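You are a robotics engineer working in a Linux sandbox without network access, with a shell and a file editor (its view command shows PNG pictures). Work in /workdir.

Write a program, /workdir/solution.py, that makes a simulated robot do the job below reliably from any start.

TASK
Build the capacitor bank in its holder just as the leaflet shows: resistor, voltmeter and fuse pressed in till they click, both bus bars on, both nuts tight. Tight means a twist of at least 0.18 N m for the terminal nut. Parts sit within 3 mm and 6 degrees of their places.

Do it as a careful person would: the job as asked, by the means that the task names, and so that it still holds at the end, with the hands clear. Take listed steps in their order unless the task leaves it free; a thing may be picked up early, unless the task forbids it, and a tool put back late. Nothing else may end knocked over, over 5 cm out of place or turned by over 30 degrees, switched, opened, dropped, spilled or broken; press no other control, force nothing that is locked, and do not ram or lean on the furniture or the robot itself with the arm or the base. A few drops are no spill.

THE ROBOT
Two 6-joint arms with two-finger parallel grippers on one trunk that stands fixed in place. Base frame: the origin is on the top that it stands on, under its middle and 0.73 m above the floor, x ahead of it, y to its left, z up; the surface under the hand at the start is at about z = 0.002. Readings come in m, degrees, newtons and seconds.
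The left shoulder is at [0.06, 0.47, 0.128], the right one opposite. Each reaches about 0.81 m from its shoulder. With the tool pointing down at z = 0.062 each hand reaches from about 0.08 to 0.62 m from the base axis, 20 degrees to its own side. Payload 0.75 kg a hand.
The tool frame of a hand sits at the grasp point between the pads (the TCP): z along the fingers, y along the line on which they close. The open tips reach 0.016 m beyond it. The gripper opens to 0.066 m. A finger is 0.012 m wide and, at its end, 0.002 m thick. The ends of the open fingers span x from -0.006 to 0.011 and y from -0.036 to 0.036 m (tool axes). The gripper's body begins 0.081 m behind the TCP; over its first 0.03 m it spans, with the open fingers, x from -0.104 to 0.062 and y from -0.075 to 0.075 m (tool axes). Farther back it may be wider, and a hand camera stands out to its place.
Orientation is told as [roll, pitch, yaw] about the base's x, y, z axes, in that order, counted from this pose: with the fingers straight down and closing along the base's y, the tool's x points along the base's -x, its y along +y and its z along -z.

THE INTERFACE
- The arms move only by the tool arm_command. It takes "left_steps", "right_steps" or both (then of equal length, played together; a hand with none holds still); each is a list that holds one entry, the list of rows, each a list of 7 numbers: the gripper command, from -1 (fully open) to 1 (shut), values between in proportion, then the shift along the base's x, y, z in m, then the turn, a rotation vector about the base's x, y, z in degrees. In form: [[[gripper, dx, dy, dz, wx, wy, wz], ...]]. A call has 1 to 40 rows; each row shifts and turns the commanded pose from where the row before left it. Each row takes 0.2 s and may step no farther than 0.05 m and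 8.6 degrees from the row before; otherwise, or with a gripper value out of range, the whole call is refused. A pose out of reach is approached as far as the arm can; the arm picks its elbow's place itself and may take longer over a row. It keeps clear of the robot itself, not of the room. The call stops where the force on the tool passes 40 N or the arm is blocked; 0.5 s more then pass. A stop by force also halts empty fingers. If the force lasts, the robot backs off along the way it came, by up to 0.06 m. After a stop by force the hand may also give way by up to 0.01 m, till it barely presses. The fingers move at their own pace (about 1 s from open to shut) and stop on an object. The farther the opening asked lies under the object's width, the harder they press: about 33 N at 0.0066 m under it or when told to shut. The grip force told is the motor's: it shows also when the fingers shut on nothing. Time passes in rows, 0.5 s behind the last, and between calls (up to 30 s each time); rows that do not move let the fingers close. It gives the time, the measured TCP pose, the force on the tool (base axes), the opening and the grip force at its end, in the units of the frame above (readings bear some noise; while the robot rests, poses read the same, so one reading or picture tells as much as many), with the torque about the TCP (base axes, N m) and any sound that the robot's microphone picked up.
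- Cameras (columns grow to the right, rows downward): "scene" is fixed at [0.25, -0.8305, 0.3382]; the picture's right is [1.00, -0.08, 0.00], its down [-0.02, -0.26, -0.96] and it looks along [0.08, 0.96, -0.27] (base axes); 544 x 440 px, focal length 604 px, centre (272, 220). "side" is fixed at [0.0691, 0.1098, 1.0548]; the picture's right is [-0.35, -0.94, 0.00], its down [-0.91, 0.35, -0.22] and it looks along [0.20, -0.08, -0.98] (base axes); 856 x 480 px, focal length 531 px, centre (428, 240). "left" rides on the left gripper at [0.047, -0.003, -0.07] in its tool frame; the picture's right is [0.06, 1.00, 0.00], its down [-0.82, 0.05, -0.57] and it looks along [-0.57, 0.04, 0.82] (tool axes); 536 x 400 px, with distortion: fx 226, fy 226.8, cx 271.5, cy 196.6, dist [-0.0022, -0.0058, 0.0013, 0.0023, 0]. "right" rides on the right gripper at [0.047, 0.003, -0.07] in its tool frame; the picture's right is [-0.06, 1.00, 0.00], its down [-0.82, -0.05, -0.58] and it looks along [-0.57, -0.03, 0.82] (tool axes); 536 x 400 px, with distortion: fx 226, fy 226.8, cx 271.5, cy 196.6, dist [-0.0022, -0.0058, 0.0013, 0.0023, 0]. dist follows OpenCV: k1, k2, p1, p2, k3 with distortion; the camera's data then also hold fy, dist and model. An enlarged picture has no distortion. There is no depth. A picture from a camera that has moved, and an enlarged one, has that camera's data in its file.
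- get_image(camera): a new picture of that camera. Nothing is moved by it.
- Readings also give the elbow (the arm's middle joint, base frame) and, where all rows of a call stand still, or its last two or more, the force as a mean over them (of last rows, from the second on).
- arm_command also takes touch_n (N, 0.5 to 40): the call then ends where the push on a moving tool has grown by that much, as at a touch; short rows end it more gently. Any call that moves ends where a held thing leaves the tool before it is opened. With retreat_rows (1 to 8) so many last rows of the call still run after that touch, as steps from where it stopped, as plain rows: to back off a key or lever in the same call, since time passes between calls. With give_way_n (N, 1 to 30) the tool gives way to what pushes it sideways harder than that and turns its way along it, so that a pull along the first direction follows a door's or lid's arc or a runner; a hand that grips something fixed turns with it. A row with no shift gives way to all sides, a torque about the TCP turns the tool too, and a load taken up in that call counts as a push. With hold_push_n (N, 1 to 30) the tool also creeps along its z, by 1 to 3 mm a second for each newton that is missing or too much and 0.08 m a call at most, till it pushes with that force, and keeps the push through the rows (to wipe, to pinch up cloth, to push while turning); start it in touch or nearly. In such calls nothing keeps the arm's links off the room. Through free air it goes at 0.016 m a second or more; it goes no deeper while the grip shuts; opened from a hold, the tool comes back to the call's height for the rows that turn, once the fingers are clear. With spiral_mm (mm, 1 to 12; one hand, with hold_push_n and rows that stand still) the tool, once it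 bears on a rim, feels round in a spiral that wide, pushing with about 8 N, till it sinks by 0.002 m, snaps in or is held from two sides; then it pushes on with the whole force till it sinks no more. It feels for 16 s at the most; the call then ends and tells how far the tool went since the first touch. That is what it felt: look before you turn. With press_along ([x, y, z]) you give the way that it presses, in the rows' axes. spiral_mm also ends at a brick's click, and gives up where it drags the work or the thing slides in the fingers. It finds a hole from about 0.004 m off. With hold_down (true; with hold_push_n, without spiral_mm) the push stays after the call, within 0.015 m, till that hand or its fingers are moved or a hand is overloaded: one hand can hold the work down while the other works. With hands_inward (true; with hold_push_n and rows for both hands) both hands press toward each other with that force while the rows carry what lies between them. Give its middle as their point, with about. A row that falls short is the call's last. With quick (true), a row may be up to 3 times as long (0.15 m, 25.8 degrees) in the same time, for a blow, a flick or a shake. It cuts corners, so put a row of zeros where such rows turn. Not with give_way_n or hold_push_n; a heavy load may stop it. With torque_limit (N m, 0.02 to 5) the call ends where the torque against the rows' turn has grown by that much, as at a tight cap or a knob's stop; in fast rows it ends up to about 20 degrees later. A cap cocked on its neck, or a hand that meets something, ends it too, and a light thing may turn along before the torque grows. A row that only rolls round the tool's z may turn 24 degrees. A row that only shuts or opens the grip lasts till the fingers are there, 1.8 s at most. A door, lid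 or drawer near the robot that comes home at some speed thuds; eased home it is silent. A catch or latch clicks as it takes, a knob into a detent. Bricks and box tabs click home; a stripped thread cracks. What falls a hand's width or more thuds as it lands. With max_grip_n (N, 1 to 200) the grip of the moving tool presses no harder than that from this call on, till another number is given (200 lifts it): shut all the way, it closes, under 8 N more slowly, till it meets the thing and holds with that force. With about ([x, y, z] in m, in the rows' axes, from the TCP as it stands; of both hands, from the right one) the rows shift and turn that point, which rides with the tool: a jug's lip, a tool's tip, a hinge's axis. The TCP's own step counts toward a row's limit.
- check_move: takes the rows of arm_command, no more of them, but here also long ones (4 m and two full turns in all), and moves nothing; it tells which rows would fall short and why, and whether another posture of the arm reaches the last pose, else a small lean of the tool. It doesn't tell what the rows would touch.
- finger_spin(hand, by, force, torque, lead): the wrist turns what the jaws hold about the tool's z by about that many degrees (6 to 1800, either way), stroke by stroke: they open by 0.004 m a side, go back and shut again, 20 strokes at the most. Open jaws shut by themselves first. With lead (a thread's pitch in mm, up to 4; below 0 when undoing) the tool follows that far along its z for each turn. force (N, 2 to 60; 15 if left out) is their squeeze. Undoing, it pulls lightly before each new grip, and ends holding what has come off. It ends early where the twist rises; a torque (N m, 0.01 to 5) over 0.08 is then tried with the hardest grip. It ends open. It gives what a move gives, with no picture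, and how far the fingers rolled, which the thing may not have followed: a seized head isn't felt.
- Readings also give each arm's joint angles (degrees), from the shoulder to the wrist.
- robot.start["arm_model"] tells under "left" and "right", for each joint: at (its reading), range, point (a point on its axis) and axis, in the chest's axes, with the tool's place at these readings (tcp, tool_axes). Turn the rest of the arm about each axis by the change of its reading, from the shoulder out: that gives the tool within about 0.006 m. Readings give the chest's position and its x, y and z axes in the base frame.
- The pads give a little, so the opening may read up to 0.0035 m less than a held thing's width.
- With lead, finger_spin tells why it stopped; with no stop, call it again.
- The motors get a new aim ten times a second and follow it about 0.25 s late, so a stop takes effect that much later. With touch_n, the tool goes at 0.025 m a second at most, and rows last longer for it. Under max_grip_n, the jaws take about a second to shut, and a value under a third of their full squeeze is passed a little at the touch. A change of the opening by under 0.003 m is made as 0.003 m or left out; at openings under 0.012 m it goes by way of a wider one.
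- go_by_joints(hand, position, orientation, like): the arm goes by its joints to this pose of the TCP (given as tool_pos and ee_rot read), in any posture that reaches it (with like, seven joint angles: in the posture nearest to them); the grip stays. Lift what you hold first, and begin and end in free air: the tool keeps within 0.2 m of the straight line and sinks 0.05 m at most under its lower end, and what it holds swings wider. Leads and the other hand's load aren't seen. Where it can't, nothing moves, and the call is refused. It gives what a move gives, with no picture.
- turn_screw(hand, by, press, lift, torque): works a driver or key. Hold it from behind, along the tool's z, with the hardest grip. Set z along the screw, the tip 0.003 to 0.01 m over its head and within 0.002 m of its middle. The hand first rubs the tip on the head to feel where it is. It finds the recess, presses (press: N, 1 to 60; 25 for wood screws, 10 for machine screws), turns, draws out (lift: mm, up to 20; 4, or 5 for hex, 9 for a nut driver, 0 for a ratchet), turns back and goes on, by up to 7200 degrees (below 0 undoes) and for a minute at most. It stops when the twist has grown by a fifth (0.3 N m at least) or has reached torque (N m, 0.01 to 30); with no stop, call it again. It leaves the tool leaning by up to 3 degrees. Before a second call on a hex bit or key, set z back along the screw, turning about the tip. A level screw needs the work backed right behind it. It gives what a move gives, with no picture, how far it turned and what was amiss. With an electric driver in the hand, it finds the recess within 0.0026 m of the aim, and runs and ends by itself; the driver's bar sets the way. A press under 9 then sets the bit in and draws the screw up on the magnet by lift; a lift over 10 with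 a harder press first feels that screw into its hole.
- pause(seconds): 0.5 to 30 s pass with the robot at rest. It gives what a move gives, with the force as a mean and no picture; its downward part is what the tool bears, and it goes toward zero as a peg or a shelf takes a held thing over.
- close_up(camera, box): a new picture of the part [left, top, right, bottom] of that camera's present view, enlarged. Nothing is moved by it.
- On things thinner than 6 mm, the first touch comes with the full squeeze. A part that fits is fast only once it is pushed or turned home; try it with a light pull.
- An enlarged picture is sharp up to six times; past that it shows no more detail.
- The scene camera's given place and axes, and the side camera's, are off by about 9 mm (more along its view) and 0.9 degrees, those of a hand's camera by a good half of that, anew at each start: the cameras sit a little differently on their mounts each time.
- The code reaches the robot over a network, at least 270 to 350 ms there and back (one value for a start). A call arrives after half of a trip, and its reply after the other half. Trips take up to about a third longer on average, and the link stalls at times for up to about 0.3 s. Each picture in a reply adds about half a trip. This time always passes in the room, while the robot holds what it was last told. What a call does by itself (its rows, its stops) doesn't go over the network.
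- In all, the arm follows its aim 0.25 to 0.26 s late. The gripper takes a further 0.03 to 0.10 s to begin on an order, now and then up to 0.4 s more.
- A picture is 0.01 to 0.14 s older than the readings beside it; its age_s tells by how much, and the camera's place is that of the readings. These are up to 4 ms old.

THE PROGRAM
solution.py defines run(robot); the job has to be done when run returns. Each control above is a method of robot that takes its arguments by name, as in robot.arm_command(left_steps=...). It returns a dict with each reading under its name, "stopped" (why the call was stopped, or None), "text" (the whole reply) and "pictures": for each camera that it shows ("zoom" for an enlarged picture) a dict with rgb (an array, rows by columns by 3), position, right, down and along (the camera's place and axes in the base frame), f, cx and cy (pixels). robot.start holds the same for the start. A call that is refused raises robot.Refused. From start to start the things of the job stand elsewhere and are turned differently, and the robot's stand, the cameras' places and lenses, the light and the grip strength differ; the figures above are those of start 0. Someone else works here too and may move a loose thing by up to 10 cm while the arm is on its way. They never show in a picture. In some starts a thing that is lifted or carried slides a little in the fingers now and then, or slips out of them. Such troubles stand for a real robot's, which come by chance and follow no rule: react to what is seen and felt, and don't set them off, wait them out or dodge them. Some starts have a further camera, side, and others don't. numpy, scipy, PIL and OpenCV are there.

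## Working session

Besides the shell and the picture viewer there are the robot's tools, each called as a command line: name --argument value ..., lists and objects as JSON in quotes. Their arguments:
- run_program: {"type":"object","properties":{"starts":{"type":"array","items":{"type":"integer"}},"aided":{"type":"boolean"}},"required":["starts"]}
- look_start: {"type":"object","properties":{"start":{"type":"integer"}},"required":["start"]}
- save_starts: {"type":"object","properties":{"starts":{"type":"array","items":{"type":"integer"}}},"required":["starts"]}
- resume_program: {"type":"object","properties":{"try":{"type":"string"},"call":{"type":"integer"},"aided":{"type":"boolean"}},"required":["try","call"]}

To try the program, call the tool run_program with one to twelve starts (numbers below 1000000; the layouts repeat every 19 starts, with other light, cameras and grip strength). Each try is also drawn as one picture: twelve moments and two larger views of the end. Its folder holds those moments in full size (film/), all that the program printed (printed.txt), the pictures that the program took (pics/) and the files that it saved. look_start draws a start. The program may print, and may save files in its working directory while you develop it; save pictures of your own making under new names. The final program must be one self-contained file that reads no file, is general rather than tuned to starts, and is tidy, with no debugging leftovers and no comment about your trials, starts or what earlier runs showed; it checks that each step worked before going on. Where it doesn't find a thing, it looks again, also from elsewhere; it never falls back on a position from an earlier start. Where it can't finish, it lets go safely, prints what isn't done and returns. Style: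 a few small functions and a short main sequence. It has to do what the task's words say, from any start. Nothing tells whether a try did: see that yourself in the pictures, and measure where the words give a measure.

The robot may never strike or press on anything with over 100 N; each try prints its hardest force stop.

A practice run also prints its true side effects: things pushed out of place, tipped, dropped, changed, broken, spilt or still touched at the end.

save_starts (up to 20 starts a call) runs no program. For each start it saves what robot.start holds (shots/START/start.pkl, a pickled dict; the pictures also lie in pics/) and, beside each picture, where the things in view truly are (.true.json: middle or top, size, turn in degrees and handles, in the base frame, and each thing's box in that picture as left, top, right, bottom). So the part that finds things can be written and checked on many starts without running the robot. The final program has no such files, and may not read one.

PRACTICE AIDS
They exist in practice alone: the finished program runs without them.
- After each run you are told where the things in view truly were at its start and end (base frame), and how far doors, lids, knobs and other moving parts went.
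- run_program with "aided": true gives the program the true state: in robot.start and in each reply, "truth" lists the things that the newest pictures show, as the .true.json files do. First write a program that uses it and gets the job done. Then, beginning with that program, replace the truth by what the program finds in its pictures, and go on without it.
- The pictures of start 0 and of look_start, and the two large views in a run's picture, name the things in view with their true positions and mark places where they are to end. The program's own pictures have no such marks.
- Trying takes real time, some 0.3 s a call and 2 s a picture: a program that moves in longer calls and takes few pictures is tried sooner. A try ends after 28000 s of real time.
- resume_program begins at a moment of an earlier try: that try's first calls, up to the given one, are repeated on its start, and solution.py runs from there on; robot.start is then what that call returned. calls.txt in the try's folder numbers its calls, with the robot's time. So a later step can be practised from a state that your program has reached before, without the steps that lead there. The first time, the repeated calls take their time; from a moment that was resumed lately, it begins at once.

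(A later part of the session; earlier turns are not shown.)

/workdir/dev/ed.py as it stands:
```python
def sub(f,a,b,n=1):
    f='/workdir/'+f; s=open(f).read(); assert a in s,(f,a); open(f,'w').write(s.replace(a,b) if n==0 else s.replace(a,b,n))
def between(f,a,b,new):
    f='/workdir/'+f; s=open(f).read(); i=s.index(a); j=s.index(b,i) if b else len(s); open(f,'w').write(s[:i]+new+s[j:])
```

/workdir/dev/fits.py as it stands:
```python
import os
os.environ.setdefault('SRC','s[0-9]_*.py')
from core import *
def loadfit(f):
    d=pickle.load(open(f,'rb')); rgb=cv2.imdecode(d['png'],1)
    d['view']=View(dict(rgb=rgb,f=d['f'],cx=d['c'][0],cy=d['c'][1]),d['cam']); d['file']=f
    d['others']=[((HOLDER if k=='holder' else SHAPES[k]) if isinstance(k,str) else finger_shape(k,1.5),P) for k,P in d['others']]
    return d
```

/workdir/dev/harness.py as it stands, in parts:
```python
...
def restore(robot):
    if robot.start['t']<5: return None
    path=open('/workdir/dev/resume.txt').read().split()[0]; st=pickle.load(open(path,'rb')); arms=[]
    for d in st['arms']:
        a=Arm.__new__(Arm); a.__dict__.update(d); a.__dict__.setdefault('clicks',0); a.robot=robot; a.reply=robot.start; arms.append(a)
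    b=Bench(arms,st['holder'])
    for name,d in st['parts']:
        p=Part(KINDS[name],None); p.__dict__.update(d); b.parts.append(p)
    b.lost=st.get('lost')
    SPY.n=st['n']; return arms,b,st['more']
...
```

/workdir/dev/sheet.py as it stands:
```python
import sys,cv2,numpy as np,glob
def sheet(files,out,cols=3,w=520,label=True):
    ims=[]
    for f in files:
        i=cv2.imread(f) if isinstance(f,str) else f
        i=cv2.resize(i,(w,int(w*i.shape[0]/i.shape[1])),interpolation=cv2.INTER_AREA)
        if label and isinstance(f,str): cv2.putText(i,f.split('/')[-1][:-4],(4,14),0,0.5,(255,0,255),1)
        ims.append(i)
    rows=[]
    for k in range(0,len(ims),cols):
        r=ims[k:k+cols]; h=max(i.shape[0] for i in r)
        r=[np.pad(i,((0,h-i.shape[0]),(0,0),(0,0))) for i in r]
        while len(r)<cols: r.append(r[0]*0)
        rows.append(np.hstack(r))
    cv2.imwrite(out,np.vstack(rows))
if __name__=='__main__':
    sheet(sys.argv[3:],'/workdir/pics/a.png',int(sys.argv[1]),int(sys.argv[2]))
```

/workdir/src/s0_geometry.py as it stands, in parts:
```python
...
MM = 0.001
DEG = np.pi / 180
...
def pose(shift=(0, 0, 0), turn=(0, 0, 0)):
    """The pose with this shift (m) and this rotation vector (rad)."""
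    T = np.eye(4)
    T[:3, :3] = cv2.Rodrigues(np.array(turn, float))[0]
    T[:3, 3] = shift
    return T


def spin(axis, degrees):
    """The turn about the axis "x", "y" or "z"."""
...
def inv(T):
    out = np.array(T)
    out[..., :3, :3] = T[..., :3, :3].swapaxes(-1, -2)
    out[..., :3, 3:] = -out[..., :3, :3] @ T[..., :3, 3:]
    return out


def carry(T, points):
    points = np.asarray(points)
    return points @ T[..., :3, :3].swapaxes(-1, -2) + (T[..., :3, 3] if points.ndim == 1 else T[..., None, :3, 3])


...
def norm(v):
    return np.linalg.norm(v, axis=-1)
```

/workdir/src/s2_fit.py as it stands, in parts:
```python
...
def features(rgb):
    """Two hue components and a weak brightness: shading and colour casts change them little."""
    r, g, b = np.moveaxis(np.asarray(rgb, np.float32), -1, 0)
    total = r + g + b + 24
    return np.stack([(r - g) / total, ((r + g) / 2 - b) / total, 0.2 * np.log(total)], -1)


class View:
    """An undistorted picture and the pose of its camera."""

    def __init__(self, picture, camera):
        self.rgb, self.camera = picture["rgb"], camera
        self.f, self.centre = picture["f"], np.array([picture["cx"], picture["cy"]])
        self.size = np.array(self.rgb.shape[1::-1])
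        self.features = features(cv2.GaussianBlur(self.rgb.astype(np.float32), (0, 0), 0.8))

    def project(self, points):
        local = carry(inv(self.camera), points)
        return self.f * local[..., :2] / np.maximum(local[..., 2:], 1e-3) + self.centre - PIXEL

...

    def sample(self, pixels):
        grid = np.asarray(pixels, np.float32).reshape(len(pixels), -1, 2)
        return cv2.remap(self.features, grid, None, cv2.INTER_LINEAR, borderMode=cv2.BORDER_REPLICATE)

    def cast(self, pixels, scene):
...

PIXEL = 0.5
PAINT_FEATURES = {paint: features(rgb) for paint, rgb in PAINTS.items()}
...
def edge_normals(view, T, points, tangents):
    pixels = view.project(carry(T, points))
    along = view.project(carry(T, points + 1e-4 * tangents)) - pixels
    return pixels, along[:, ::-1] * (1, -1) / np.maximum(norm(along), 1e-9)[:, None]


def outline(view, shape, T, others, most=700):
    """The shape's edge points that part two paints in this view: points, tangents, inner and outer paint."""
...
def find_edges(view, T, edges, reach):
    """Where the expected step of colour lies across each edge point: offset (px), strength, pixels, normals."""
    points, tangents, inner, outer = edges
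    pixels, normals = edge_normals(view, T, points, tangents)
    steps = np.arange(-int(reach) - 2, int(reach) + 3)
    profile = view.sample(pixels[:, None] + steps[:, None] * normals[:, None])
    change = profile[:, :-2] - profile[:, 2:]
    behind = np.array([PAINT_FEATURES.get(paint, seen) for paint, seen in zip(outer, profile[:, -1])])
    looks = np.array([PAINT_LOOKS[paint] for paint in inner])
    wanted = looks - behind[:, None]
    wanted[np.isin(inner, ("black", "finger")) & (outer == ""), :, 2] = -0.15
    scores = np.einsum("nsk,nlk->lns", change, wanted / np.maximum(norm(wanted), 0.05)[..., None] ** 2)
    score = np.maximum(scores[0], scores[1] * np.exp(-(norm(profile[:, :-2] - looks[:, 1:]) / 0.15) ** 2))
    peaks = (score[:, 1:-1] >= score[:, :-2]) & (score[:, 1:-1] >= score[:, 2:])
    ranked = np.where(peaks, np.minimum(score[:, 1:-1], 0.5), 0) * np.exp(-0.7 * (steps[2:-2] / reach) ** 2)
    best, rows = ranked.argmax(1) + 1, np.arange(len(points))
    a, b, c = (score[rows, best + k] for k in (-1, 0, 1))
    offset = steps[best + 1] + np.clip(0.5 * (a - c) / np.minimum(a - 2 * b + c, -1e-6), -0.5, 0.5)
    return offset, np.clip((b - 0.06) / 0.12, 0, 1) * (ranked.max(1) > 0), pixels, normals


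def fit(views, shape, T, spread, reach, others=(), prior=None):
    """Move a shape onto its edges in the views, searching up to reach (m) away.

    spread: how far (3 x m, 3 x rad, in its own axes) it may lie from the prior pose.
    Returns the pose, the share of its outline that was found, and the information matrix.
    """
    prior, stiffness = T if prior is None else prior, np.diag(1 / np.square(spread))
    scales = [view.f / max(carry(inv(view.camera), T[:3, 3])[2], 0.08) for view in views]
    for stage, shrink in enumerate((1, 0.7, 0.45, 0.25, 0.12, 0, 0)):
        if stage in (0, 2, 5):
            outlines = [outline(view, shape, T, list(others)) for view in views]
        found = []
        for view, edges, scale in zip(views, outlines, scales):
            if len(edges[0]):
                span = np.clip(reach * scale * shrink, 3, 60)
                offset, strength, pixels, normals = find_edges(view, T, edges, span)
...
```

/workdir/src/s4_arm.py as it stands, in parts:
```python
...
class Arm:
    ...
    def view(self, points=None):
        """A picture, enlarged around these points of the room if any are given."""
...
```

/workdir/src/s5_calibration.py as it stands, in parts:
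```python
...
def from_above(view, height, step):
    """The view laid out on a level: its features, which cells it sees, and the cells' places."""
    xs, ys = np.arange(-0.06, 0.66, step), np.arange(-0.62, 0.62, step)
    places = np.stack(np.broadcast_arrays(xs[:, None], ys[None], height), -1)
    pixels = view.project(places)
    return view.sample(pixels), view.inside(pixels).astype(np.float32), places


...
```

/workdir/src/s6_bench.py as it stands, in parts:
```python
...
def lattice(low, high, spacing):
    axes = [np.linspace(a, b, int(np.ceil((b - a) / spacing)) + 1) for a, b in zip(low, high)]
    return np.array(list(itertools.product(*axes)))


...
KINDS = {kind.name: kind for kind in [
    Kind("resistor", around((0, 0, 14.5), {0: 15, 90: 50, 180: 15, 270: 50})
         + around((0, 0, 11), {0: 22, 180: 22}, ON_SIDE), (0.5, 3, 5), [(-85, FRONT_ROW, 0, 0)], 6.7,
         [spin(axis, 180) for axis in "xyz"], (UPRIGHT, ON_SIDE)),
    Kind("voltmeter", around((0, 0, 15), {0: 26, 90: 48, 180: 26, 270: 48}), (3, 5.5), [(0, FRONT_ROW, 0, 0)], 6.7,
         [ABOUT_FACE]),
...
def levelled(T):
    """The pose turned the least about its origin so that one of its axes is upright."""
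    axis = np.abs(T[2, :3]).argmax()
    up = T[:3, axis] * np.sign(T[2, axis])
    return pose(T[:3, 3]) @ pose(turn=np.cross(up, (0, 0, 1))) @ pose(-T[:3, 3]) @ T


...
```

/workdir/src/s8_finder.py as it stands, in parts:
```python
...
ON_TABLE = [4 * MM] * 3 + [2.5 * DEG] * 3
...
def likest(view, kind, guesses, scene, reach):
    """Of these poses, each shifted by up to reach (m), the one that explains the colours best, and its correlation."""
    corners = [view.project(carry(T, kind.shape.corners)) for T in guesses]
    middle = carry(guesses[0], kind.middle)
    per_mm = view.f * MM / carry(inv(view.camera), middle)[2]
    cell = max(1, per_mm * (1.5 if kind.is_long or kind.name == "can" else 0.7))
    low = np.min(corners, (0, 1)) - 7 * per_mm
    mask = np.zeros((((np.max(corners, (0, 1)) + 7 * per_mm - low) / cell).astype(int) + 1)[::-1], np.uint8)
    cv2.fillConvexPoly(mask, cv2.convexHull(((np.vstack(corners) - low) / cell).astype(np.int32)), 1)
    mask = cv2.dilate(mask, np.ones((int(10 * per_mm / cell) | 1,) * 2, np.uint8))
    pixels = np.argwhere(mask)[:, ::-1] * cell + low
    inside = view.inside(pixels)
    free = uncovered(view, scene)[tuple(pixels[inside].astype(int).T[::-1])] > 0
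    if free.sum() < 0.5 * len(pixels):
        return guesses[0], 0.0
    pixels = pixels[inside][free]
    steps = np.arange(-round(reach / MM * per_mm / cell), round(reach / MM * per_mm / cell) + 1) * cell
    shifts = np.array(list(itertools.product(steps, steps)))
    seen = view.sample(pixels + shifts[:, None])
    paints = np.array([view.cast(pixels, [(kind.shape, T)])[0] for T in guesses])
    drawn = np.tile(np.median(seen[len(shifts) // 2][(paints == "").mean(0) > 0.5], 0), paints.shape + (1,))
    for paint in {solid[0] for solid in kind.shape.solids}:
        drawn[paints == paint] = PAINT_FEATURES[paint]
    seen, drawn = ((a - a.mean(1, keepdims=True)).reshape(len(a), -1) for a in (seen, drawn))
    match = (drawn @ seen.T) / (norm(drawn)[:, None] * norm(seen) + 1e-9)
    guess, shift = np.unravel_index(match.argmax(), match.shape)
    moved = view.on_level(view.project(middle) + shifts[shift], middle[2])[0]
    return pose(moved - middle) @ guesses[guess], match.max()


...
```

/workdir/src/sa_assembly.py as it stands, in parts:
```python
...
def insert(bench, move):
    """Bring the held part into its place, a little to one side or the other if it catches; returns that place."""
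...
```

View /workdir/pics/a.png

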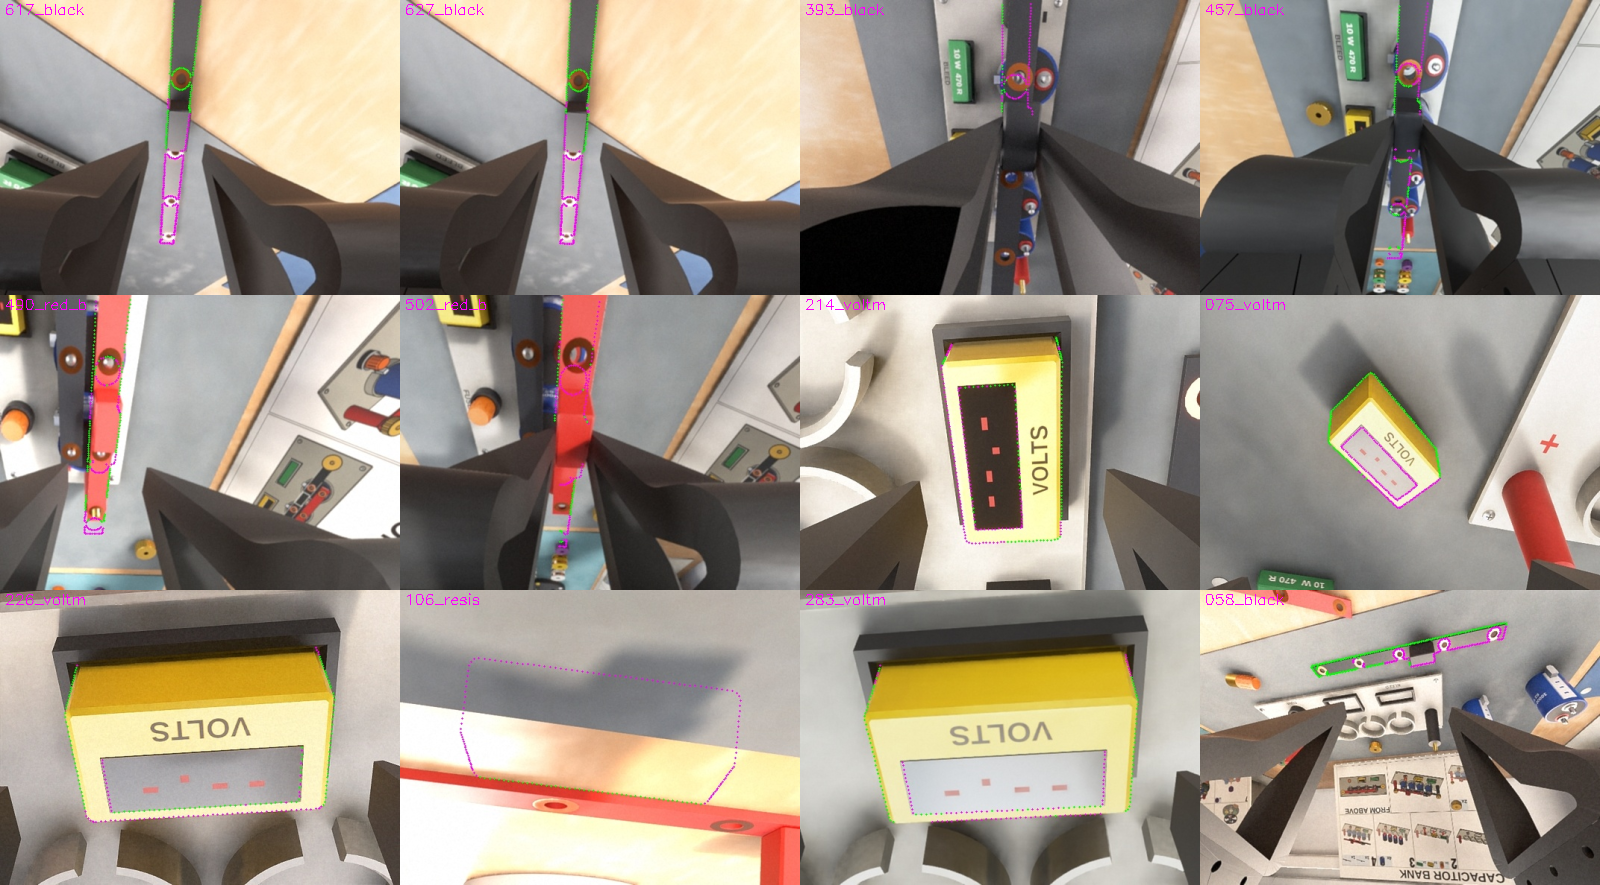

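```bash
cd /workdir && cat > /tmp/e1.py <<'E'
import sys; sys.path.insert(0,'/workdir/dev')
from ed import *
sub('src/s2_fit.py','''class View:
    """An undistorted picture and the pose of its camera."""
''','''def doubled(x, y):
    """A direction as its double angle, so that opposite ones count the same."""
    return np.stack([x * x - y * y, 2 * x * y], -1)


def sharp_edges(rgb):
    """The direction across each sharp edge, whatever its colours; soft shadows give next to nothing."""
    fine, coarse = (cv2.GaussianBlur(rgb.astype(np.float32), (0, 0), sigma) for sigma in (1, 5))
    (fine_y, fine_x), (coarse_y, coarse_x) = (np.gradient(a, axis=(0, 1)) for a in (fine, coarse))
    steep, slow = (fine_x ** 2 + fine_y ** 2).sum(-1), (coarse_x ** 2 + coarse_y ** 2).sum(-1)
    return doubled(fine_x, fine_y).sum(2) / (steep + 3 * slow + EDGE_FLOOR)[..., None]


EDGE_FLOOR = 25


class View:
    """An undistorted picture and the pose of its camera."""
''')
sub('src/s2_fit.py','''        self.features = features(cv2.GaussianBlur(self.rgb.astype(np.float32), (0, 0), 0.8))
''','''        self.features = features(cv2.GaussianBlur(self.rgb.astype(np.float32), (0, 0), 0.8))
        self.edges = sharp_edges(self.rgb)
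''')
sub('src/s2_fit.py','''    def sample(self, pixels):
        grid = np.asarray(pixels, np.float32).reshape(len(pixels), -1, 2)
        return cv2.remap(self.features, grid, None, cv2.INTER_LINEAR, borderMode=cv2.BORDER_REPLICATE)
''','''    def scale(self, point):
        """Pixels to the metre at this point."""
        return self.f / max(carry(inv(self.camera), point)[2], 0.08)
''')
sub('src/s2_fit.py','''def doubled(x, y):''','''def sample(image, pixels):
    grid = np.asarray(pixels, np.float32).reshape(len(pixels), -1, 2)
    return cv2.remap(image, grid, None, cv2.INTER_LINEAR, borderMode=cv2.BORDER_REPLICATE)


def doubled(x, y):''')
sub('src/s2_fit.py','profile = view.sample(pixels[:, None] + steps[:, None] * normals[:, None])','probes = pixels[:, None] + steps[:, None] * normals[:, None]\n    profile = sample(view.features, probes)')
sub('src/s2_fit.py','scales = [view.f / max(carry(inv(view.camera), T[:3, 3])[2], 0.08) for view in views]','scales = [view.scale(T[:3, 3]) for view in views]')
sub('src/s2_fit.py','''    peaks = (score''','''    sharp = (sample(view.edges, probes[:, 1:-1]) * doubled(*normals.T)[:, None]).sum(-1)
    score = np.maximum(score, GENERIC * sharp)
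    peaks = (score''')
sub('src/s2_fit.py','PIXEL = 0.5','PIXEL, GENERIC, TOLERANCE = 0.5, 0.3, 0.6 * MM')
sub('src/s2_fit.py','''def fit(views, shape''','''def seek(view, shape, T, guesses, others):
    """Of these poses near T, the one whose outline lies best along the picture's sharp edges."""
    points, tangents, _, _ = outline(view, shape, T, list(others), 200)
    if not len(points):
        return T
    edges = cv2.GaussianBlur(view.edges, (0, 0), max(TOLERANCE * view.scale(T[:3, 3]), 1))
    wanted = doubled(*edge_normals(view, T, points, tangents)[1].T)
    return guesses[(sample(edges, view.project(carry(guesses, points))) * wanted).sum((1, 2)).argmax()]


def fit(views, shape''')
sub('src/s5_calibration.py','view.sample(pixels)','sample(view.features, pixels)')
sub('src/s8_finder.py','view.sample(pixels + shifts[:, None])','sample(view.features, pixels + shifts[:, None])')
sub('src/s8_finder.py','per_mm = view.f * MM / carry(inv(view.camera), middle)[2]','per_mm = view.scale(middle) * MM')
E
python3 /tmp/e1.py; grep -n "\.sample(" src/*.py dev/harness.py; cat > /tmp/v.py <<'E'
import sys; sys.path.insert(0,'/workdir/dev')
from fits import *
ims=[]
for f in ['106/fits/240_fuse','106/fits/252_fuse','101/fits/227_fuse','101/fits/617_black','103/fits/226_voltm','108/fits/502_red_b']:
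    d=loadfit('/workdir/runs/024_start'+f+'.pkl'); v=d['view']; e=v.edges
    h=np.dstack([(np.arctan2(e[...,1],e[...,0])/DEG/2)%180,np.full(e.shape[:2],200),(norm(e)*255*1.2).clip(0,255)]).astype(np.uint8)
    ims.append(cv2.cvtColor(h,cv2.COLOR_HSV2RGB))
grid(ims,3)
E
OMP_NUM_THREADS=1 python3 /tmp/v.py
```

```text
(no output)
```

View /workdir/pics/a.png

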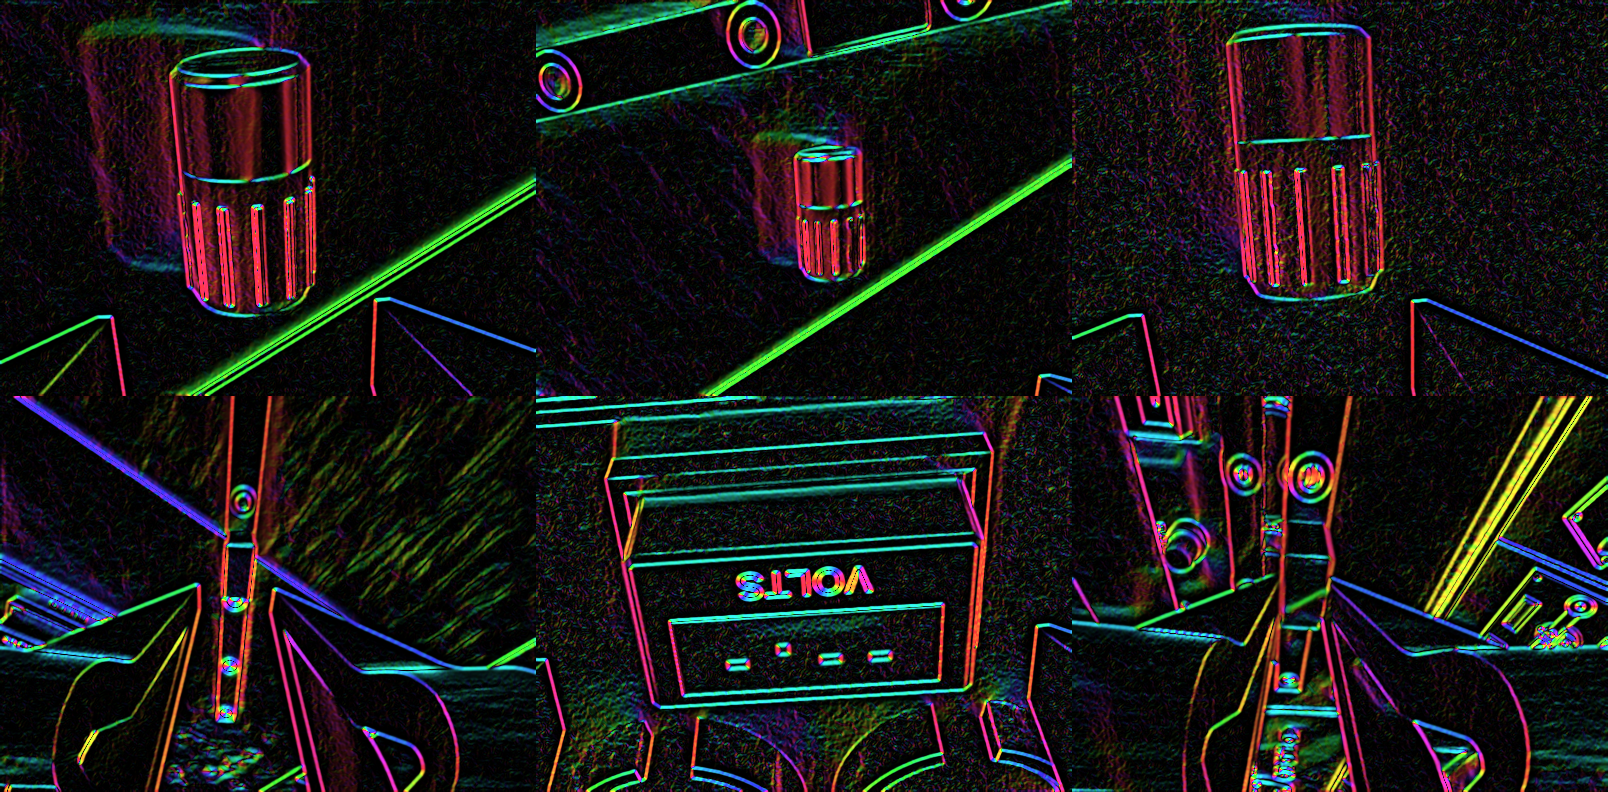

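```bash
cd /workdir && cat > /tmp/e1.py <<'E'
import sys; sys.path.insert(0,'/workdir/dev')
from ed import *
sub('src/s2_fit.py','''    return doubled(fine_x, fine_y).sum(2) / (steep + 3 * slow + EDGE_FLOOR)[..., None]
''','''    return doubled(fine_x, fine_y).sum(2) * ((1 - 1.8 * slow / (steep + 1)).clip(0) / (steep + EDGE_FLOOR))[..., None]
''')
E
python3 /tmp/e1.py; cat > dev/b1.py <<'E'
# perturbed re-fits of saved look_at pictures
from fits import *
import time,collections
rng=np.random.default_rng(0)
fs=[f for f in sorted(glob.glob('/workdir/runs/024_start*/fits/*.pkl'))]
cases=[]; cnt=collections.Counter()
for f in fs:
    d=pickle.load(open(f,'rb'))
    if d['who']!='look_at': continue
    key=(f[22:26],d['name'])
    if d['name']=='fuse' and (('106' in f[:28] and int(f.split('/')[-1][:3])>230) or '109' in f[:28]): continue
    cnt[key]+=1
    if cnt[key]>3: continue
    cases.append(f)
def bright(v,g):
    return View(dict(rgb=(v.rgb*g).clip(0,255).astype(np.uint8),f=v.f,cx=v.centre[0],cy=v.centre[1]),v.camera)
def around_(T,kind,reach,turn):
    mid=carry(T,kind.middle); xy=lattice((-reach,-reach,0),(reach,reach,0),0.001)
    G=pose(mid)@spin('z',np.linspace(-turn,turn,7))@pose(-mid)@T
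    G=np.repeat(G[:,None],len(xy),1); G[...,:3,3]+=xy
    return G.reshape(-1,4,4)
def old(v,k,T,o):
    globals()['GENERIC']=0; return fit([v],k.shape,T,ON_TABLE,0.006,o,levelled(T))[:2]
def gen(v,k,T,o):
    globals()['GENERIC']=.3; return fit([v],k.shape,T,ON_TABLE,0.006,o,levelled(T))[:2]
def new(v,k,T,o):
    globals()['GENERIC']=.3
    T2=seek(v,k.shape,T,around_(T,k,.007,1.5 if k.is_long else 9),o)
    return fit([v],k.shape,T2,ON_TABLE,0.003,o,levelled(T))[:2]
res=collections.defaultdict(list); t0=time.time()
for f in cases:
    d=loadfit(f); k=KINDS[d['name']]; globals()['GENERIC']=0
    ref,sh,_=fit([d['view']],k.shape,d['out'],ON_TABLE,0.002,d['others'],levelled(d['out']))
    if sh<.33: continue
    for g in (1,1.3):
        v=bright(d['view'],g); mid=carry(ref,k.middle)
        T=pose(mid+rng.uniform(-1,1,3)*(.004,.004,.002))@spin('z',rng.uniform(-1,1)*(1 if k.is_long else 5))@pose(-mid)@ref
        for fn in (old,gen,new):
            R,s=fn(v,k,T,d['others']); e=norm(v.project(carry(R,k.bounds))-v.project(carry(ref,k.bounds))).mean()/v.scale(mid)*1000
            if k.any_yaw: e=norm(v.project(carry(R,k.middle))-v.project(mid))/v.scale(mid)*1000
            res[k.name,g,fn.__name__].append((e,s,norm(carry(R,k.middle)-mid)*1000))
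            if fn is new and e>1.2: print('bad',f[14:],g,round(e,1),round(s,2))
for key in sorted(res):
    a=np.array(res[key]); print(key,len(a),'bad',(a[:,0]>1.2).sum(),'med err',np.median(a[:,0]).round(2),'3d',np.percentile(a[:,2],[50,90]),'share',np.percentile(a[a[:,0]<1.2,1],[0,10,50]))
print(time.time()-t0)
E
OMP_NUM_THREADS=1 python3 dev/b1.py
```

```text
bad 024_start104/fits/768_red_b.pkl 1.3 1.9 0.71
bad 024_start105/fits/476_red_b.pkl 1 1.5 0.83
bad 024_start105/fits/476_red_b.pkl 1.3 8.4 0.82
bad 024_start105/fits/505_red_b.pkl 1 17.2 0.73
bad 024_start105/fits/505_red_b.pkl 1.3 9.7 0.7
bad 024_start107/fits/517_red_b.pkl 1 1.2 0.89
('black bar', 1, 'gen') 21 bad 0 med err 0.07 3d [0.08 0.2 ] share [0.62 0.72 0.93]
('black bar', 1, 'new') 21 bad 0 med err 0.05 3d [0.06 0.16] share [0.62 0.73 0.94]
('black bar', 1, 'old') 21 bad 0 med err 0.07 3d [0.08 0.2 ] share [0.62 0.72 0.93]
('black bar', 1.3, 'gen') 21 bad 0 med err 0.12 3d [0.14 0.46] share [0.61 0.73 0.92]
('black bar', 1.3, 'new') 21 bad 0 med err 0.12 3d [0.15 0.37] share [0.6  0.73 0.92]
('black bar', 1.3, 'old') 21 bad 0 med err 0.12 3d [0.14 0.46] share [0.61 0.73 0.92]
('can', 1, 'gen') 24 bad 2 med err 0.09 3d [0.03 0.92] share [0.82 0.87 0.95]
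('can', 1, 'new') 24 bad 0 med err 0.08 3d [0.02 0.21] share [0.85 0.92 0.96]
('can', 1, 'old') 24 bad 2 med err 0.09 3d [0.03 0.92] share [0.82 0.87 0.95]
('can', 1.3, 'gen') 24 bad 1 med err 0.13 3d [0.15 0.43] share [0.87 0.92 0.97]
('can', 1.3, 'new') 24 bad 0 med err 0.13 3d [0.13 0.39] share [0.87 0.91 0.96]
('can', 1.3, 'old') 24 bad 1 med err 0.13 3d [0.15 0.43] share [0.87 0.92 0.97]
('fuse', 1, 'gen') 25 bad 0 med err 0.02 3d [0.06 0.24] share [0.75 0.75 0.84]
('fuse', 1, 'new') 25 bad 0 med err 0.01 3d [0.04 0.23] share [0.74 0.75 0.84]
('fuse', 1, 'old') 25 bad 0 med err 0.02 3d [0.06 0.24] share [0.75 0.75 0.84]
('fuse', 1.3, 'gen') 25 bad 3 med err 0.03 3d [0.13 2.05] share [0.59 0.72 0.82]
('fuse', 1.3, 'new') 25 bad 0 med err 0.03 3d [0.13 0.51] share [0.71 0.72 0.81]
('fuse', 1.3, 'old') 25 bad 3 med err 0.03 3d [0.13 2.05] share [0.59 0.72 0.82]
('nut', 1, 'gen') 15 bad 0 med err 0.02 3d [0.07 0.11] share [0.71 0.78 0.82]
('nut', 1, 'new') 15 bad 0 med err 0.01 3d [0.05 0.11] share [0.71 0.8  0.83]
('nut', 1, 'old') 15 bad 0 med err 0.02 3d [0.07 0.11] share [0.71 0.78 0.82]
('nut', 1.3, 'gen') 15 bad 0 med err 0.04 3d [0.15 0.62] share [0.71 0.76 0.86]
('nut', 1.3, 'new') 15 bad 0 med err 0.04 3d [0.15 0.6 ] share [0.71 0.77 0.85]
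('nut', 1.3, 'old') 15 bad 0 med err 0.04 3d [0.15 0.62] share [0.71 0.76 0.86]
('red bar', 1, 'gen') 15 bad 4 med err 0.53 3d [0.13 2.32] share [0.73 0.73 0.96]
('red bar', 1, 'new') 15 bad 3 med err 0.26 3d [0.12 0.64] share [0.73 0.75 0.96]
('red bar', 1, 'old') 15 bad 4 med err 0.53 3d [0.13 2.32] share [0.73 0.73 0.96]
('red bar', 1.3, 'gen') 15 bad 6 med err 0.7 3d [0.43 2.32] share [0.87 0.88 0.95]
('red bar', 1.3, 'new') 15 bad 3 med err 0.43 3d [0.43 0.77] share [0.7  0.87 0.94]
('red bar', 1.3, 'old') 15 bad 6 med err 0.7 3d [0.43 2.32] share [0.87 0.88 0.95]
('resistor', 1, 'gen') 28 bad 2 med err 0.01 3d [0.02 0.06] share [0.99 0.99 1.  ]
('resistor', 1, 'new') 28 bad 0 med err 0.01 3d [0.01 0.04] share [0.99 0.99 1.  ]
('resistor', 1, 'old') 28 bad 2 med err 0.01 3d [0.02 0.06] share [0.99 0.99 1.  ]
('resistor', 1.3, 'gen') 28 bad 3 med err 0.03 3d [0.08 2.13] share [0.85 0.98 1.  ]
('resistor', 1.3, 'new') 28 bad 0 med err 0.02 3d [0.06 0.16] share [0.76 0.99 1.  ]
('resistor', 1.3, 'old') 28 bad 3 med err 0.03 3d [0.08 2.13] share [0.85 0.98 1.  ]
('voltmeter', 1, 'gen') 30 bad 1 med err 0.01 3d [0.01 0.32] share [0.78 0.88 0.99]
('voltmeter', 1, 'new') 30 bad 0 med err 0.01 3d [0.01 0.05] share [0.76 0.83 0.98]
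('voltmeter', 1, 'old') 30 bad 1 med err 0.01 3d [0.01 0.32] share [0.78 0.88 0.99]
('voltmeter', 1.3, 'gen') 30 bad 1 med err 0.04 3d [0.11 0.47] share [0.7  0.83 0.98]
('voltmeter', 1.3, 'new') 30 bad 0 med err 0.04 3d [0.11 0.27] share [0.7  0.86 0.97]
('voltmeter', 1.3, 'old') 30 bad 1 med err 0.04 3d [0.11 0.47] share [0.7  0.83 0.98]
95.56845831871033
```

```bash
cd /workdir && sed -i "s/globals()\['GENERIC'\]/core.GENERIC/g; s/^import time,collections/import time,collections,core/" dev/b1.py && OMP_NUM_THREADS=1 python3 dev/b1.py | grep -v "'gen'"
```

```text
bad 024_start104/fits/768_red_b.pkl 1.3 1.4 0.71
bad 024_start105/fits/476_red_b.pkl 1.3 8.2 0.82
bad 024_start105/fits/505_red_b.pkl 1 17.3 0.73
bad 024_start105/fits/505_red_b.pkl 1.3 8.6 0.7
bad 024_start107/fits/517_red_b.pkl 1 1.5 0.9
('black bar', 1, 'new') 21 bad 0 med err 0.09 3d [0.11 0.47] share [0.62 0.73 0.94]
('black bar', 1, 'old') 21 bad 0 med err 0.08 3d [0.11 0.27] share [0.6  0.6  0.91]
('black bar', 1.3, 'new') 21 bad 0 med err 0.12 3d [0.2  0.43] share [0.6  0.73 0.93]
('black bar', 1.3, 'old') 21 bad 1 med err 0.13 3d [0.23 0.44] share [0.6  0.61 0.88]
('can', 1, 'new') 24 bad 0 med err 0.11 3d [0.15 0.44] share [0.85 0.92 0.96]
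('can', 1, 'old') 24 bad 0 med err 0.09 3d [0.04 0.19] share [0.82 0.84 0.91]
('can', 1.3, 'new') 24 bad 0 med err 0.16 3d [0.28 0.49] share [0.88 0.91 0.97]
('can', 1.3, 'old') 24 bad 0 med err 0.13 3d [0.12 0.38] share [0.76 0.82 0.91]
('fuse', 1, 'new') 25 bad 0 med err 0.04 3d [0.12 0.67] share [0.74 0.75 0.84]
('fuse', 1, 'old') 25 bad 1 med err 0.01 3d [0.06 0.51] share [0.55 0.64 0.78]
('fuse', 1.3, 'new') 25 bad 0 med err 0.03 3d [0.14 0.48] share [0.64 0.72 0.81]
('fuse', 1.3, 'old') 25 bad 3 med err 0.05 3d [0.22 2.55] share [0.46 0.57 0.77]
('nut', 1, 'new') 15 bad 0 med err 0.03 3d [0.1  0.15] share [0.72 0.79 0.83]
('nut', 1, 'old') 15 bad 0 med err 0.02 3d [0.08 0.14] share [0.64 0.74 0.82]
('nut', 1.3, 'new') 15 bad 0 med err 0.05 3d [0.14 0.6 ] share [0.71 0.77 0.85]
('nut', 1.3, 'old') 15 bad 0 med err 0.05 3d [0.13 0.63] share [0.62 0.71 0.85]
('red bar', 1, 'new') 15 bad 2 med err 0.32 3d [0.2  0.73] share [0.73 0.76 0.96]
('red bar', 1, 'old') 15 bad 5 med err 0.42 3d [0.16 2.66] share [0.72 0.83 0.96]
('red bar', 1.3, 'new') 15 bad 3 med err 0.37 3d [0.21 0.78] share [0.71 0.87 0.94]
('red bar', 1.3, 'old') 15 bad 5 med err 0.66 3d [0.4  3.67] share [0.71 0.86 0.92]
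('resistor', 1, 'new') 28 bad 0 med err 0.02 3d [0.02 0.37] share [0.99 0.99 1.  ]
('resistor', 1, 'old') 28 bad 0 med err 0.01 3d [0.01 0.04] share [0.81 0.98 1.  ]
('resistor', 1.3, 'new') 28 bad 0 med err 0.02 3d [0.07 0.47] share [0.76 0.99 1.  ]
('resistor', 1.3, 'old') 28 bad 0 med err 0.03 3d [0.07 0.43] share [0.64 0.81 1.  ]
('voltmeter', 1, 'new') 30 bad 0 med err 0.04 3d [0.08 0.66] share [0.75 0.83 0.98]
('voltmeter', 1, 'old') 30 bad 0 med err 0.01 3d [0.01 0.23] share [0.52 0.61 0.92]
('voltmeter', 1.3, 'new') 30 bad 0 med err 0.06 3d [0.17 0.67] share [0.69 0.86 0.97]
('voltmeter', 1.3, 'old') 30 bad 1 med err 0.07 3d [0.22 1.5 ] share [0.38 0.49 0.93]
96.19744801521301
```

```bash
cd /workdir && grep -E "EXAMINE black|examine black" runs/024_start107/log.txt; ls runs/024_start107/fits/*black.jpg | head -3; python3 dev/sheet.py 3 536 $(ls runs/024_start107/fits/*black.jpg | head -3) runs/024_start105/fits/{476,505}_red_b.jpg runs/024_start104/fits/768_red_b.jpg
```

```text
[ 59  163.0]   fit examine black bar share 0.77 moved [ 0.   0.2 -0.3 -0.6  0.1  0.1] at [132.8 173.8  -0.8]
[ 59  163.0] EXAMINE black bar [132.8 173.8  13.2] -> [132.2 174.2  12.7] 62 [-0.  -0.1  1. ] (array([118., 127.,  14.]), [(62.0, 0)])
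runs/024_start107/fits/059_black.jpg
runs/024_start107/fits/420_black.jpg
runs/024_start107/fits/422_black.jpg
```

View /workdir/pics/a.png

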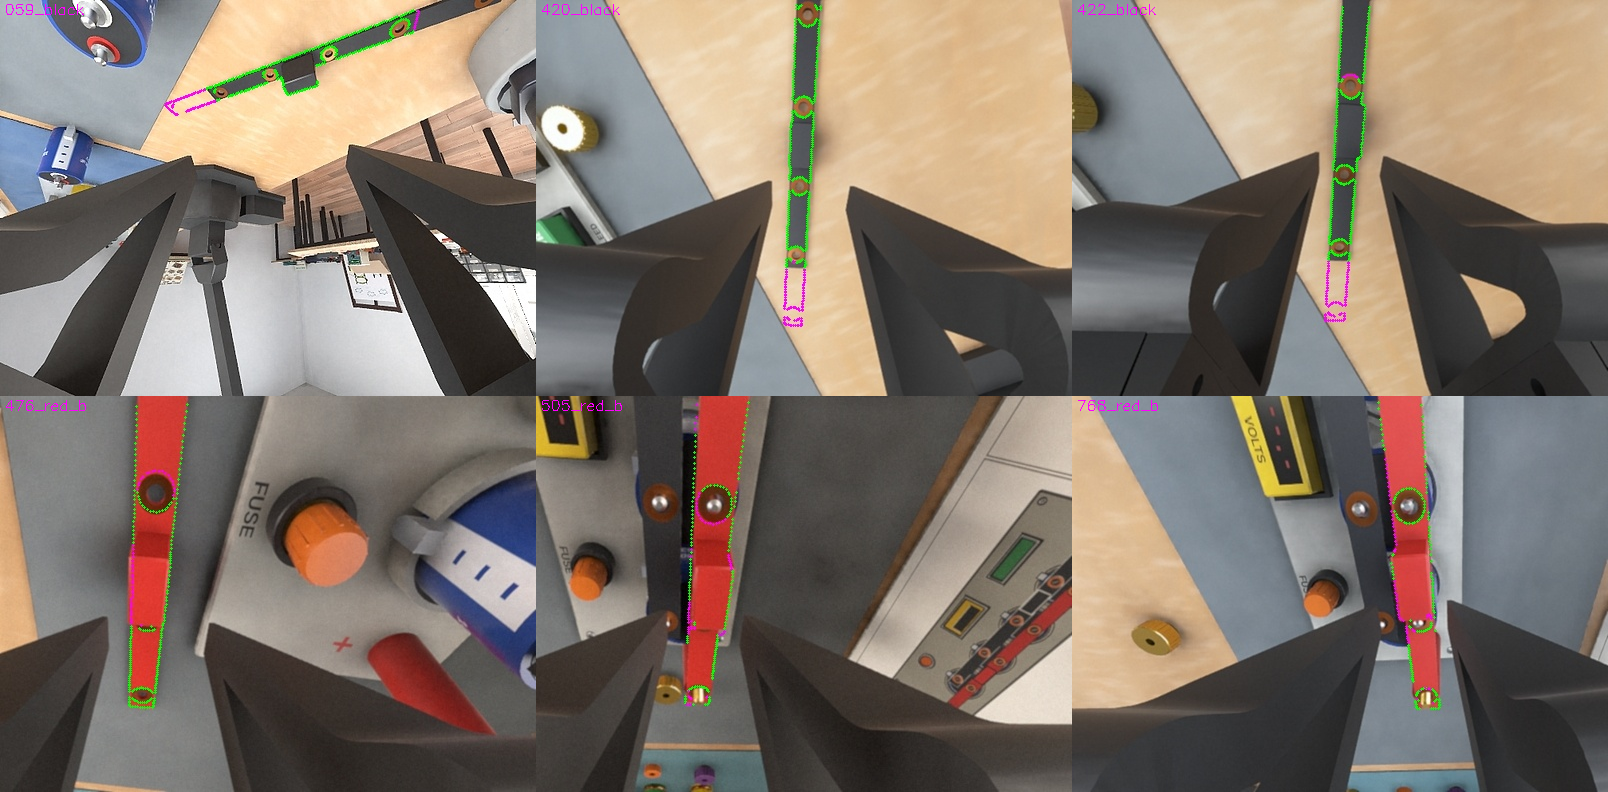

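```bash
cd /workdir && awk '/MOVE nut/{f++} f>=2' runs/024_start104/log.txt | grep -v -E "trim miss|stops so far|GLIMPSES|EXAMINE|examine|likest" | cut -c1-190 | head -90
```

```text
[896 1708.7] MOVE nut cost 3.2 right lean 11>10 width 28 from [446.4   0.   13.4] to [ 235.  -100.     1.1] place None
[898 1715.0]   fit look_at nut share 0.93 moved [ 0.2 -0.4  0.4 -0.  -0.8  0.1] at [446.6  -0.2   4.7]
[900 1717.3]   fit look_at nut share 0.89 moved [ 0.3  0.3 -0.4  0.1 -0.1 -0.1] at [446.8   0.1   4.3]
[903 1722.6]       TRUTH terminal nut [457.  -3.  11.] -34.0 0
[903 1722.6]     opening 0 -> 26.0 force 32.6 tool moved [ 0.8 -4.8 -0.   0.3 -0.3  0.2]
[904 1724.5]       TRUTH terminal nut [453.  -6.  20.] -34.0 2
[905 1724.5]   fit check_hold nut share 0.95 moved [ 4.6 -1.8 -0.5 -0.6  0.4  0.1] at [448.3  -4.9  13.2]
[905 1724.5] held [-1.3 -0.1 -4.6 -0.1 -0.3 -0.1] 0.026
[907 1729.1]   fit check_hold nut share 0.97 moved [ 0.3  0.3 -0.2  0.5 -0.7  0.2] at [236.1 -99.6 103.3]
[907 1729.1] held [-1.4 -0.1 -4.4  0.5 -1.  -0.3] 0.026
[908 1732.6]       TRUTH terminal nut [237. -97.  23.] -34.0 4
[910 1735.3]       TRUTH terminal nut [239. -99.  19.] -35.0 3
[911 1737.0]       TRUTH terminal nut [ 240. -100.   15.] -35.0 2
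[912 1738.5]       TRUTH terminal nut [ 239. -100.   12.] -35.0 2
[913 1740.1]       TRUTH terminal nut [239. -97.  11.] -35.0 1
[916 1744.2]   pushed False [2.5 2.2]
[917 1745.6]     opening 38 -> 37.0 force 0.0 tool moved [ 0.1 -1.1 -0.   0.2  0.   0.4]
[919 1747.7]   fit look_at nut share 0.91 moved [ 0.2  0.5 -0.2 -0.5  1.1  0.3] at [235.5 -97.    3.1]
[919 1747.7] RESULT [ 0.5  3.   2.   0.7 -0.7  0.4] (array([240., -96.,  11.]), [(-35.0, 0)]) goal [ 235.  -100.    10.1]
[919 1747.7] CHECKPOINT nut call 919
[919 1747.7] MOVE nut cost 0.2 right lean 1>0 width 28 from [235.4 -97.1  12.1] to [ 377.9 -174.    76.3] place 1
[921 1752.4]   fit look_at nut share 0.76 moved [ 0.1  0.5 -2.2 -0.8  1.2 -0.1] at [235.6 -96.5   0.9]
[923 1754.6]   fit look_at nut share 0.79 moved [ 0.3  0.1  1.9 -0.4 -0.7 -0.4] at [235.9 -96.3   2.8]
[928 1762.3]     opening 0 -> 26.2 force 33.1 tool moved [-0.6 -0.7  0.7  0.1 -0.2  0. ]
[929 1764.3]       TRUTH terminal nut [238. -99.  31.] -35.0 1
[930 1764.3]   fit check_hold nut share 0.89 moved [-0.1 -0.3  0.1  0.2 -1.2 -0.4] at [ 233.4 -100.    22.5]
[930 1764.3] held [ 0.6 -0.2 -0.7 -0.4 -1.2  0.7] 0.0262
[932 1768.9]   fit check_hold nut share 0.82 moved [-0.3 -0.1  0.3 -0.2  0.4 -0.2] at [ 377.1 -172.1  108.4]
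[932 1768.9] held [ 0.7 -0.2 -1.  -0.3 -0.8  0.9] 0.0262
[935 1772.1]   fit check_hold nut share 0.86 moved [-0.1  0.1 -0.   0.3  0.4 -0. ] at [ 379.2 -173.3  101.5]
[935 1772.1] held [ 0.6 -0.2 -0.9 -0.6 -0.5  1. ] 0.0262
[936 1772.1]   fit line_up holder share 0.93 moved [-0.1 -0.5  0.1  0.  -0.  -0.1] at [366.1 -39.   10.1]
[948 1788.8]   pushed False [ 0.5 20.2]
[951 1791.8]   fit check_hold nut share 0.11 moved [-1.6  2.2 -0.6 -0.9 -0.2 -0.3] at [ 377.  -174.6   99.5]
[951 1791.8]   fit check_hold nut share 0.13 moved [-0.1  2.1 -1.  -1.  -0.1  0.3] at [ 376.4 -177.6   99.8]
[951 1791.8]   fit check_hold nut share 0.56 moved [-0.2 -0.2  4.4 -0.8  2.7 -0.1] at [ 380.6 -170.3  104.5]
[951 1791.8]   fit check_hold nut share 0.13 moved [ 0.5  1.2  0.1 -0.9  0.2  0.1] at [ 378.4 -173.1   93.1]
[951 1791.8]   fit check_hold nut share 0.19 moved [ 2.3  1.8 -1.   0.4 -0.4  0.2] at [ 377.1 -175.8   92.3]
[951 1791.8]   fit check_hold nut share 0.12 moved [-1.9  1.3 -0.3 -1.   0.1  0.3] at [ 378.8 -170.9   92.6]
[951 1791.8] held [ 0.9 -0.1 -5.3  0.1 -9.8  1.1] 0.026
[951 1791.8] TROUBLE Trouble('the nut has turned in the fingers') hand [ 380.  -172.5  121.2] opening 0.026 truth (array([ 382., -175.,   91.]), [(-101.0, 0)])
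[955 1801.5]       TRUTH terminal nut [242. -94.  22.] -38.0 12
[956 1803.0]       TRUTH terminal nut [241. -96.  20.] -38.0 12
[957 1804.4]       TRUTH terminal nut [240. -95.  16.] -38.0 12
[958 1805.9]       TRUTH terminal nut [241. -96.  13.] -38.0 11
[962 1811.4]   pushed False [ 1.  -0.2]
[963 1812.8]     opening 38 -> 36.8 force 0.1 tool moved [ 0.3  1.6 -0.4 -0.5  0.1 -0.2]
[964 1815.0] CHECKPOINT nut call 964
[964 1815.0] MOVE nut cost 0.2 right lean 2>0 width 28 from [235.4 -96.   11.7] to [ 377.9 -174.    76.3] place 1
[966 1817.4]   fit look_at nut share 0.82 moved [-0.9  0.1 -1.9 -1.3  1.6 -0.1] at [234.7 -95.6   0.7]
[968 1819.7]   fit look_at nut share 0.82 moved [ 0.4 -0.1  1.5  0.1 -1.2 -0.2] at [235.1 -95.7   2.2]
[973 1827.8]     opening 0 -> 26.0 force 33.5 tool moved [ 0.6  0.3  0.4  0.   0.1 -0.1]
[975 1829.6]   fit check_hold nut share 0.92 moved [-0.5  0.1  0.6 -0.4 -0.9  0.3] at [234.1 -98.3  24.5]
[975 1829.6] held [ 0.3 -0.  -0.   0.4 -1.  -0.2] 0.026
[977 1834.2]   fit check_hold nut share 0.84 moved [-0.4 -0.   0.3 -0.1  0.4  0.1] at [ 377.9 -177.2  106.8]
[977 1834.2] held [ 0.5 -0.  -0.3  0.5 -0.5 -0.3] 0.026
[980 1837.5]   fit check_hold nut share 0.85 moved [-0.1  0.   0.   0.2  0.4  0. ] at [ 379.6 -173.8  101.5]
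[980 1837.5] held [ 0.4 -0.  -0.4  0.3 -0.1 -0.3] 0.026
[981 1837.5]   fit line_up holder share 0.93 moved [-0.2 -0.3  0.2  0.   0.  -0.1] at [366.3 -39.   10.2]
[993 1854.4]   pushed False [ 0.8 18.3]
[996 1857.3]   fit check_hold nut share 0.07 moved [-1.2  1.6 -0.  -0.8 -0.2  0.1] at [ 376.5 -174.5   98.9]
[996 1857.3]   fit check_hold nut share 0.12 moved [ 1.   1.1 -1.5 -0.3  1.4  0.1] at [ 376.3 -177.3   97.9]
[996 1857.3]   fit check_hold nut share 0.45 moved [-0.3  0.   5.1 -0.1  1.6 -0. ] at [ 379.3 -170.5  104.1]
[996 1857.3]   fit check_hold nut share 0.16 moved [ 0.9  0.4  0.6 -0.2  0.3  0.2] at [ 378.  -173.    92.4]
[996 1857.3]   fit check_hold nut share 0.17 moved [-1.1  0.2 -1.1  0.1 -0.5  0.1] at [ 376.4 -179.5   91.7]
[996 1857.3]   fit check_hold nut share 0.15 moved [-1.4  0.5 -0.  -0.6 -0.   0.3] at [ 378.4 -170.7   91.8]
[996 1857.3] held [  1.2   0.1  -5.3   0.5 -10.5  -0.3] 0.026
[996 1857.3] TROUBLE Trouble('the nut has turned in the fingers') hand [ 379.  -172.8  120.6] opening 0.026 truth (array([ 382., -175.,   91.]), [(-102.0, 0)])
[998 1864.6]       TRUTH terminal nut [240. -94.  24.] -42.0 13
[1006 1875.4]   pushed False [1.2 0.7]
[1007 1876.8]       TRUTH terminal nut [239. -94.  11.] -41.0 0
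[1007 1876.8]     opening 38 -> 36.8 force 0.0 tool moved [ 0.2  1.6 -0.5 -0.6  0.  -0.1]
[1008 1878.9] CHECKPOINT nut call 1008
[1008 1878.9] MOVE nut cost 0.2 right lean 2>0 width 28 from [235.  -94.8  11.9] to [ 377.9 -174.    76.3] place 1
[1010 1881.4]   fit look_at nut share 0.82 moved [-0.4 -0.1 -2.3 -0.9  1.5  0.1] at [234.8 -94.5   0.6]
[1012 1883.7]   fit look_at nut share 0.80 moved [ 0.1 -0.3  1.4 -0.5 -1.   0. ] at [234.9 -94.8   2. ]
[1016 1890.3]     opening 0 -> 26.0 force 32.8 tool moved [ 0.5  0.1  0.1 -0.1  0.1 -0. ]
[1017 1892.2]       TRUTH terminal nut [238. -96.  32.] -41.0 1
[1018 1892.2]   fit check_hold nut share 0.86 moved [-0.4 -0.5  0.8  0.1 -1.  -0.2] at [233.7 -96.4  24. ]
[1018 1892.2] held [ 0.6 -0.2 -0.8 -0.5 -1.7  0.4] 0.026
[1020 1896.8]   fit check_hold nut share 0.83 moved [-0.3 -0.   0.3 -0.2  0.4 -0.3] at [ 377.3 -175.2  108.2]
[1020 1896.8] held [ 0.8 -0.2 -1.1 -0.3 -1.4  0.7] 0.026
[1023 1900.1]   fit check_hold nut share 0.89 moved [-0.1  0.  -0.   0.1  0.5 -0.4] at [ 379.4 -173.6  101.5]
[1023 1900.1] held [ 0.7 -0.2 -1.1 -0.5 -0.9  1.1] 0.026
[1024 1900.1]   fit line_up holder share 0.92 moved [-0.2 -0.2  0.2  0.1  0.  -0.2] at [366.5 -38.9  10.2]
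[1036 1916.8]   pushed False [ 1.3 19.3]
[1039 1919.7]   fit check_hold nut share 0.10 moved [ 0.2  1.7  0.3 -0.7  0.1  0.1] at [ 377.3 -175.    98.8]
[1039 1919.7]   fit check_hold nut share 0.08 moved [ 1.6  1.7  0.7 -0.3  0.4 -0.4] at [ 376.7 -177.8   99.5]
[1039 1919.7]   fit check_hold nut share 0.50 moved [-0.5 -0.1  4.4 -0.8  1.7 -0.3] at [ 379.8 -172.7  102.9]
[1039 1919.7]   fit check_hold nut share 0.15 moved [ 2.   0.6 -0.2 -0.1  0.  -0.1] at [ 378.8 -173.8   91.3]
```

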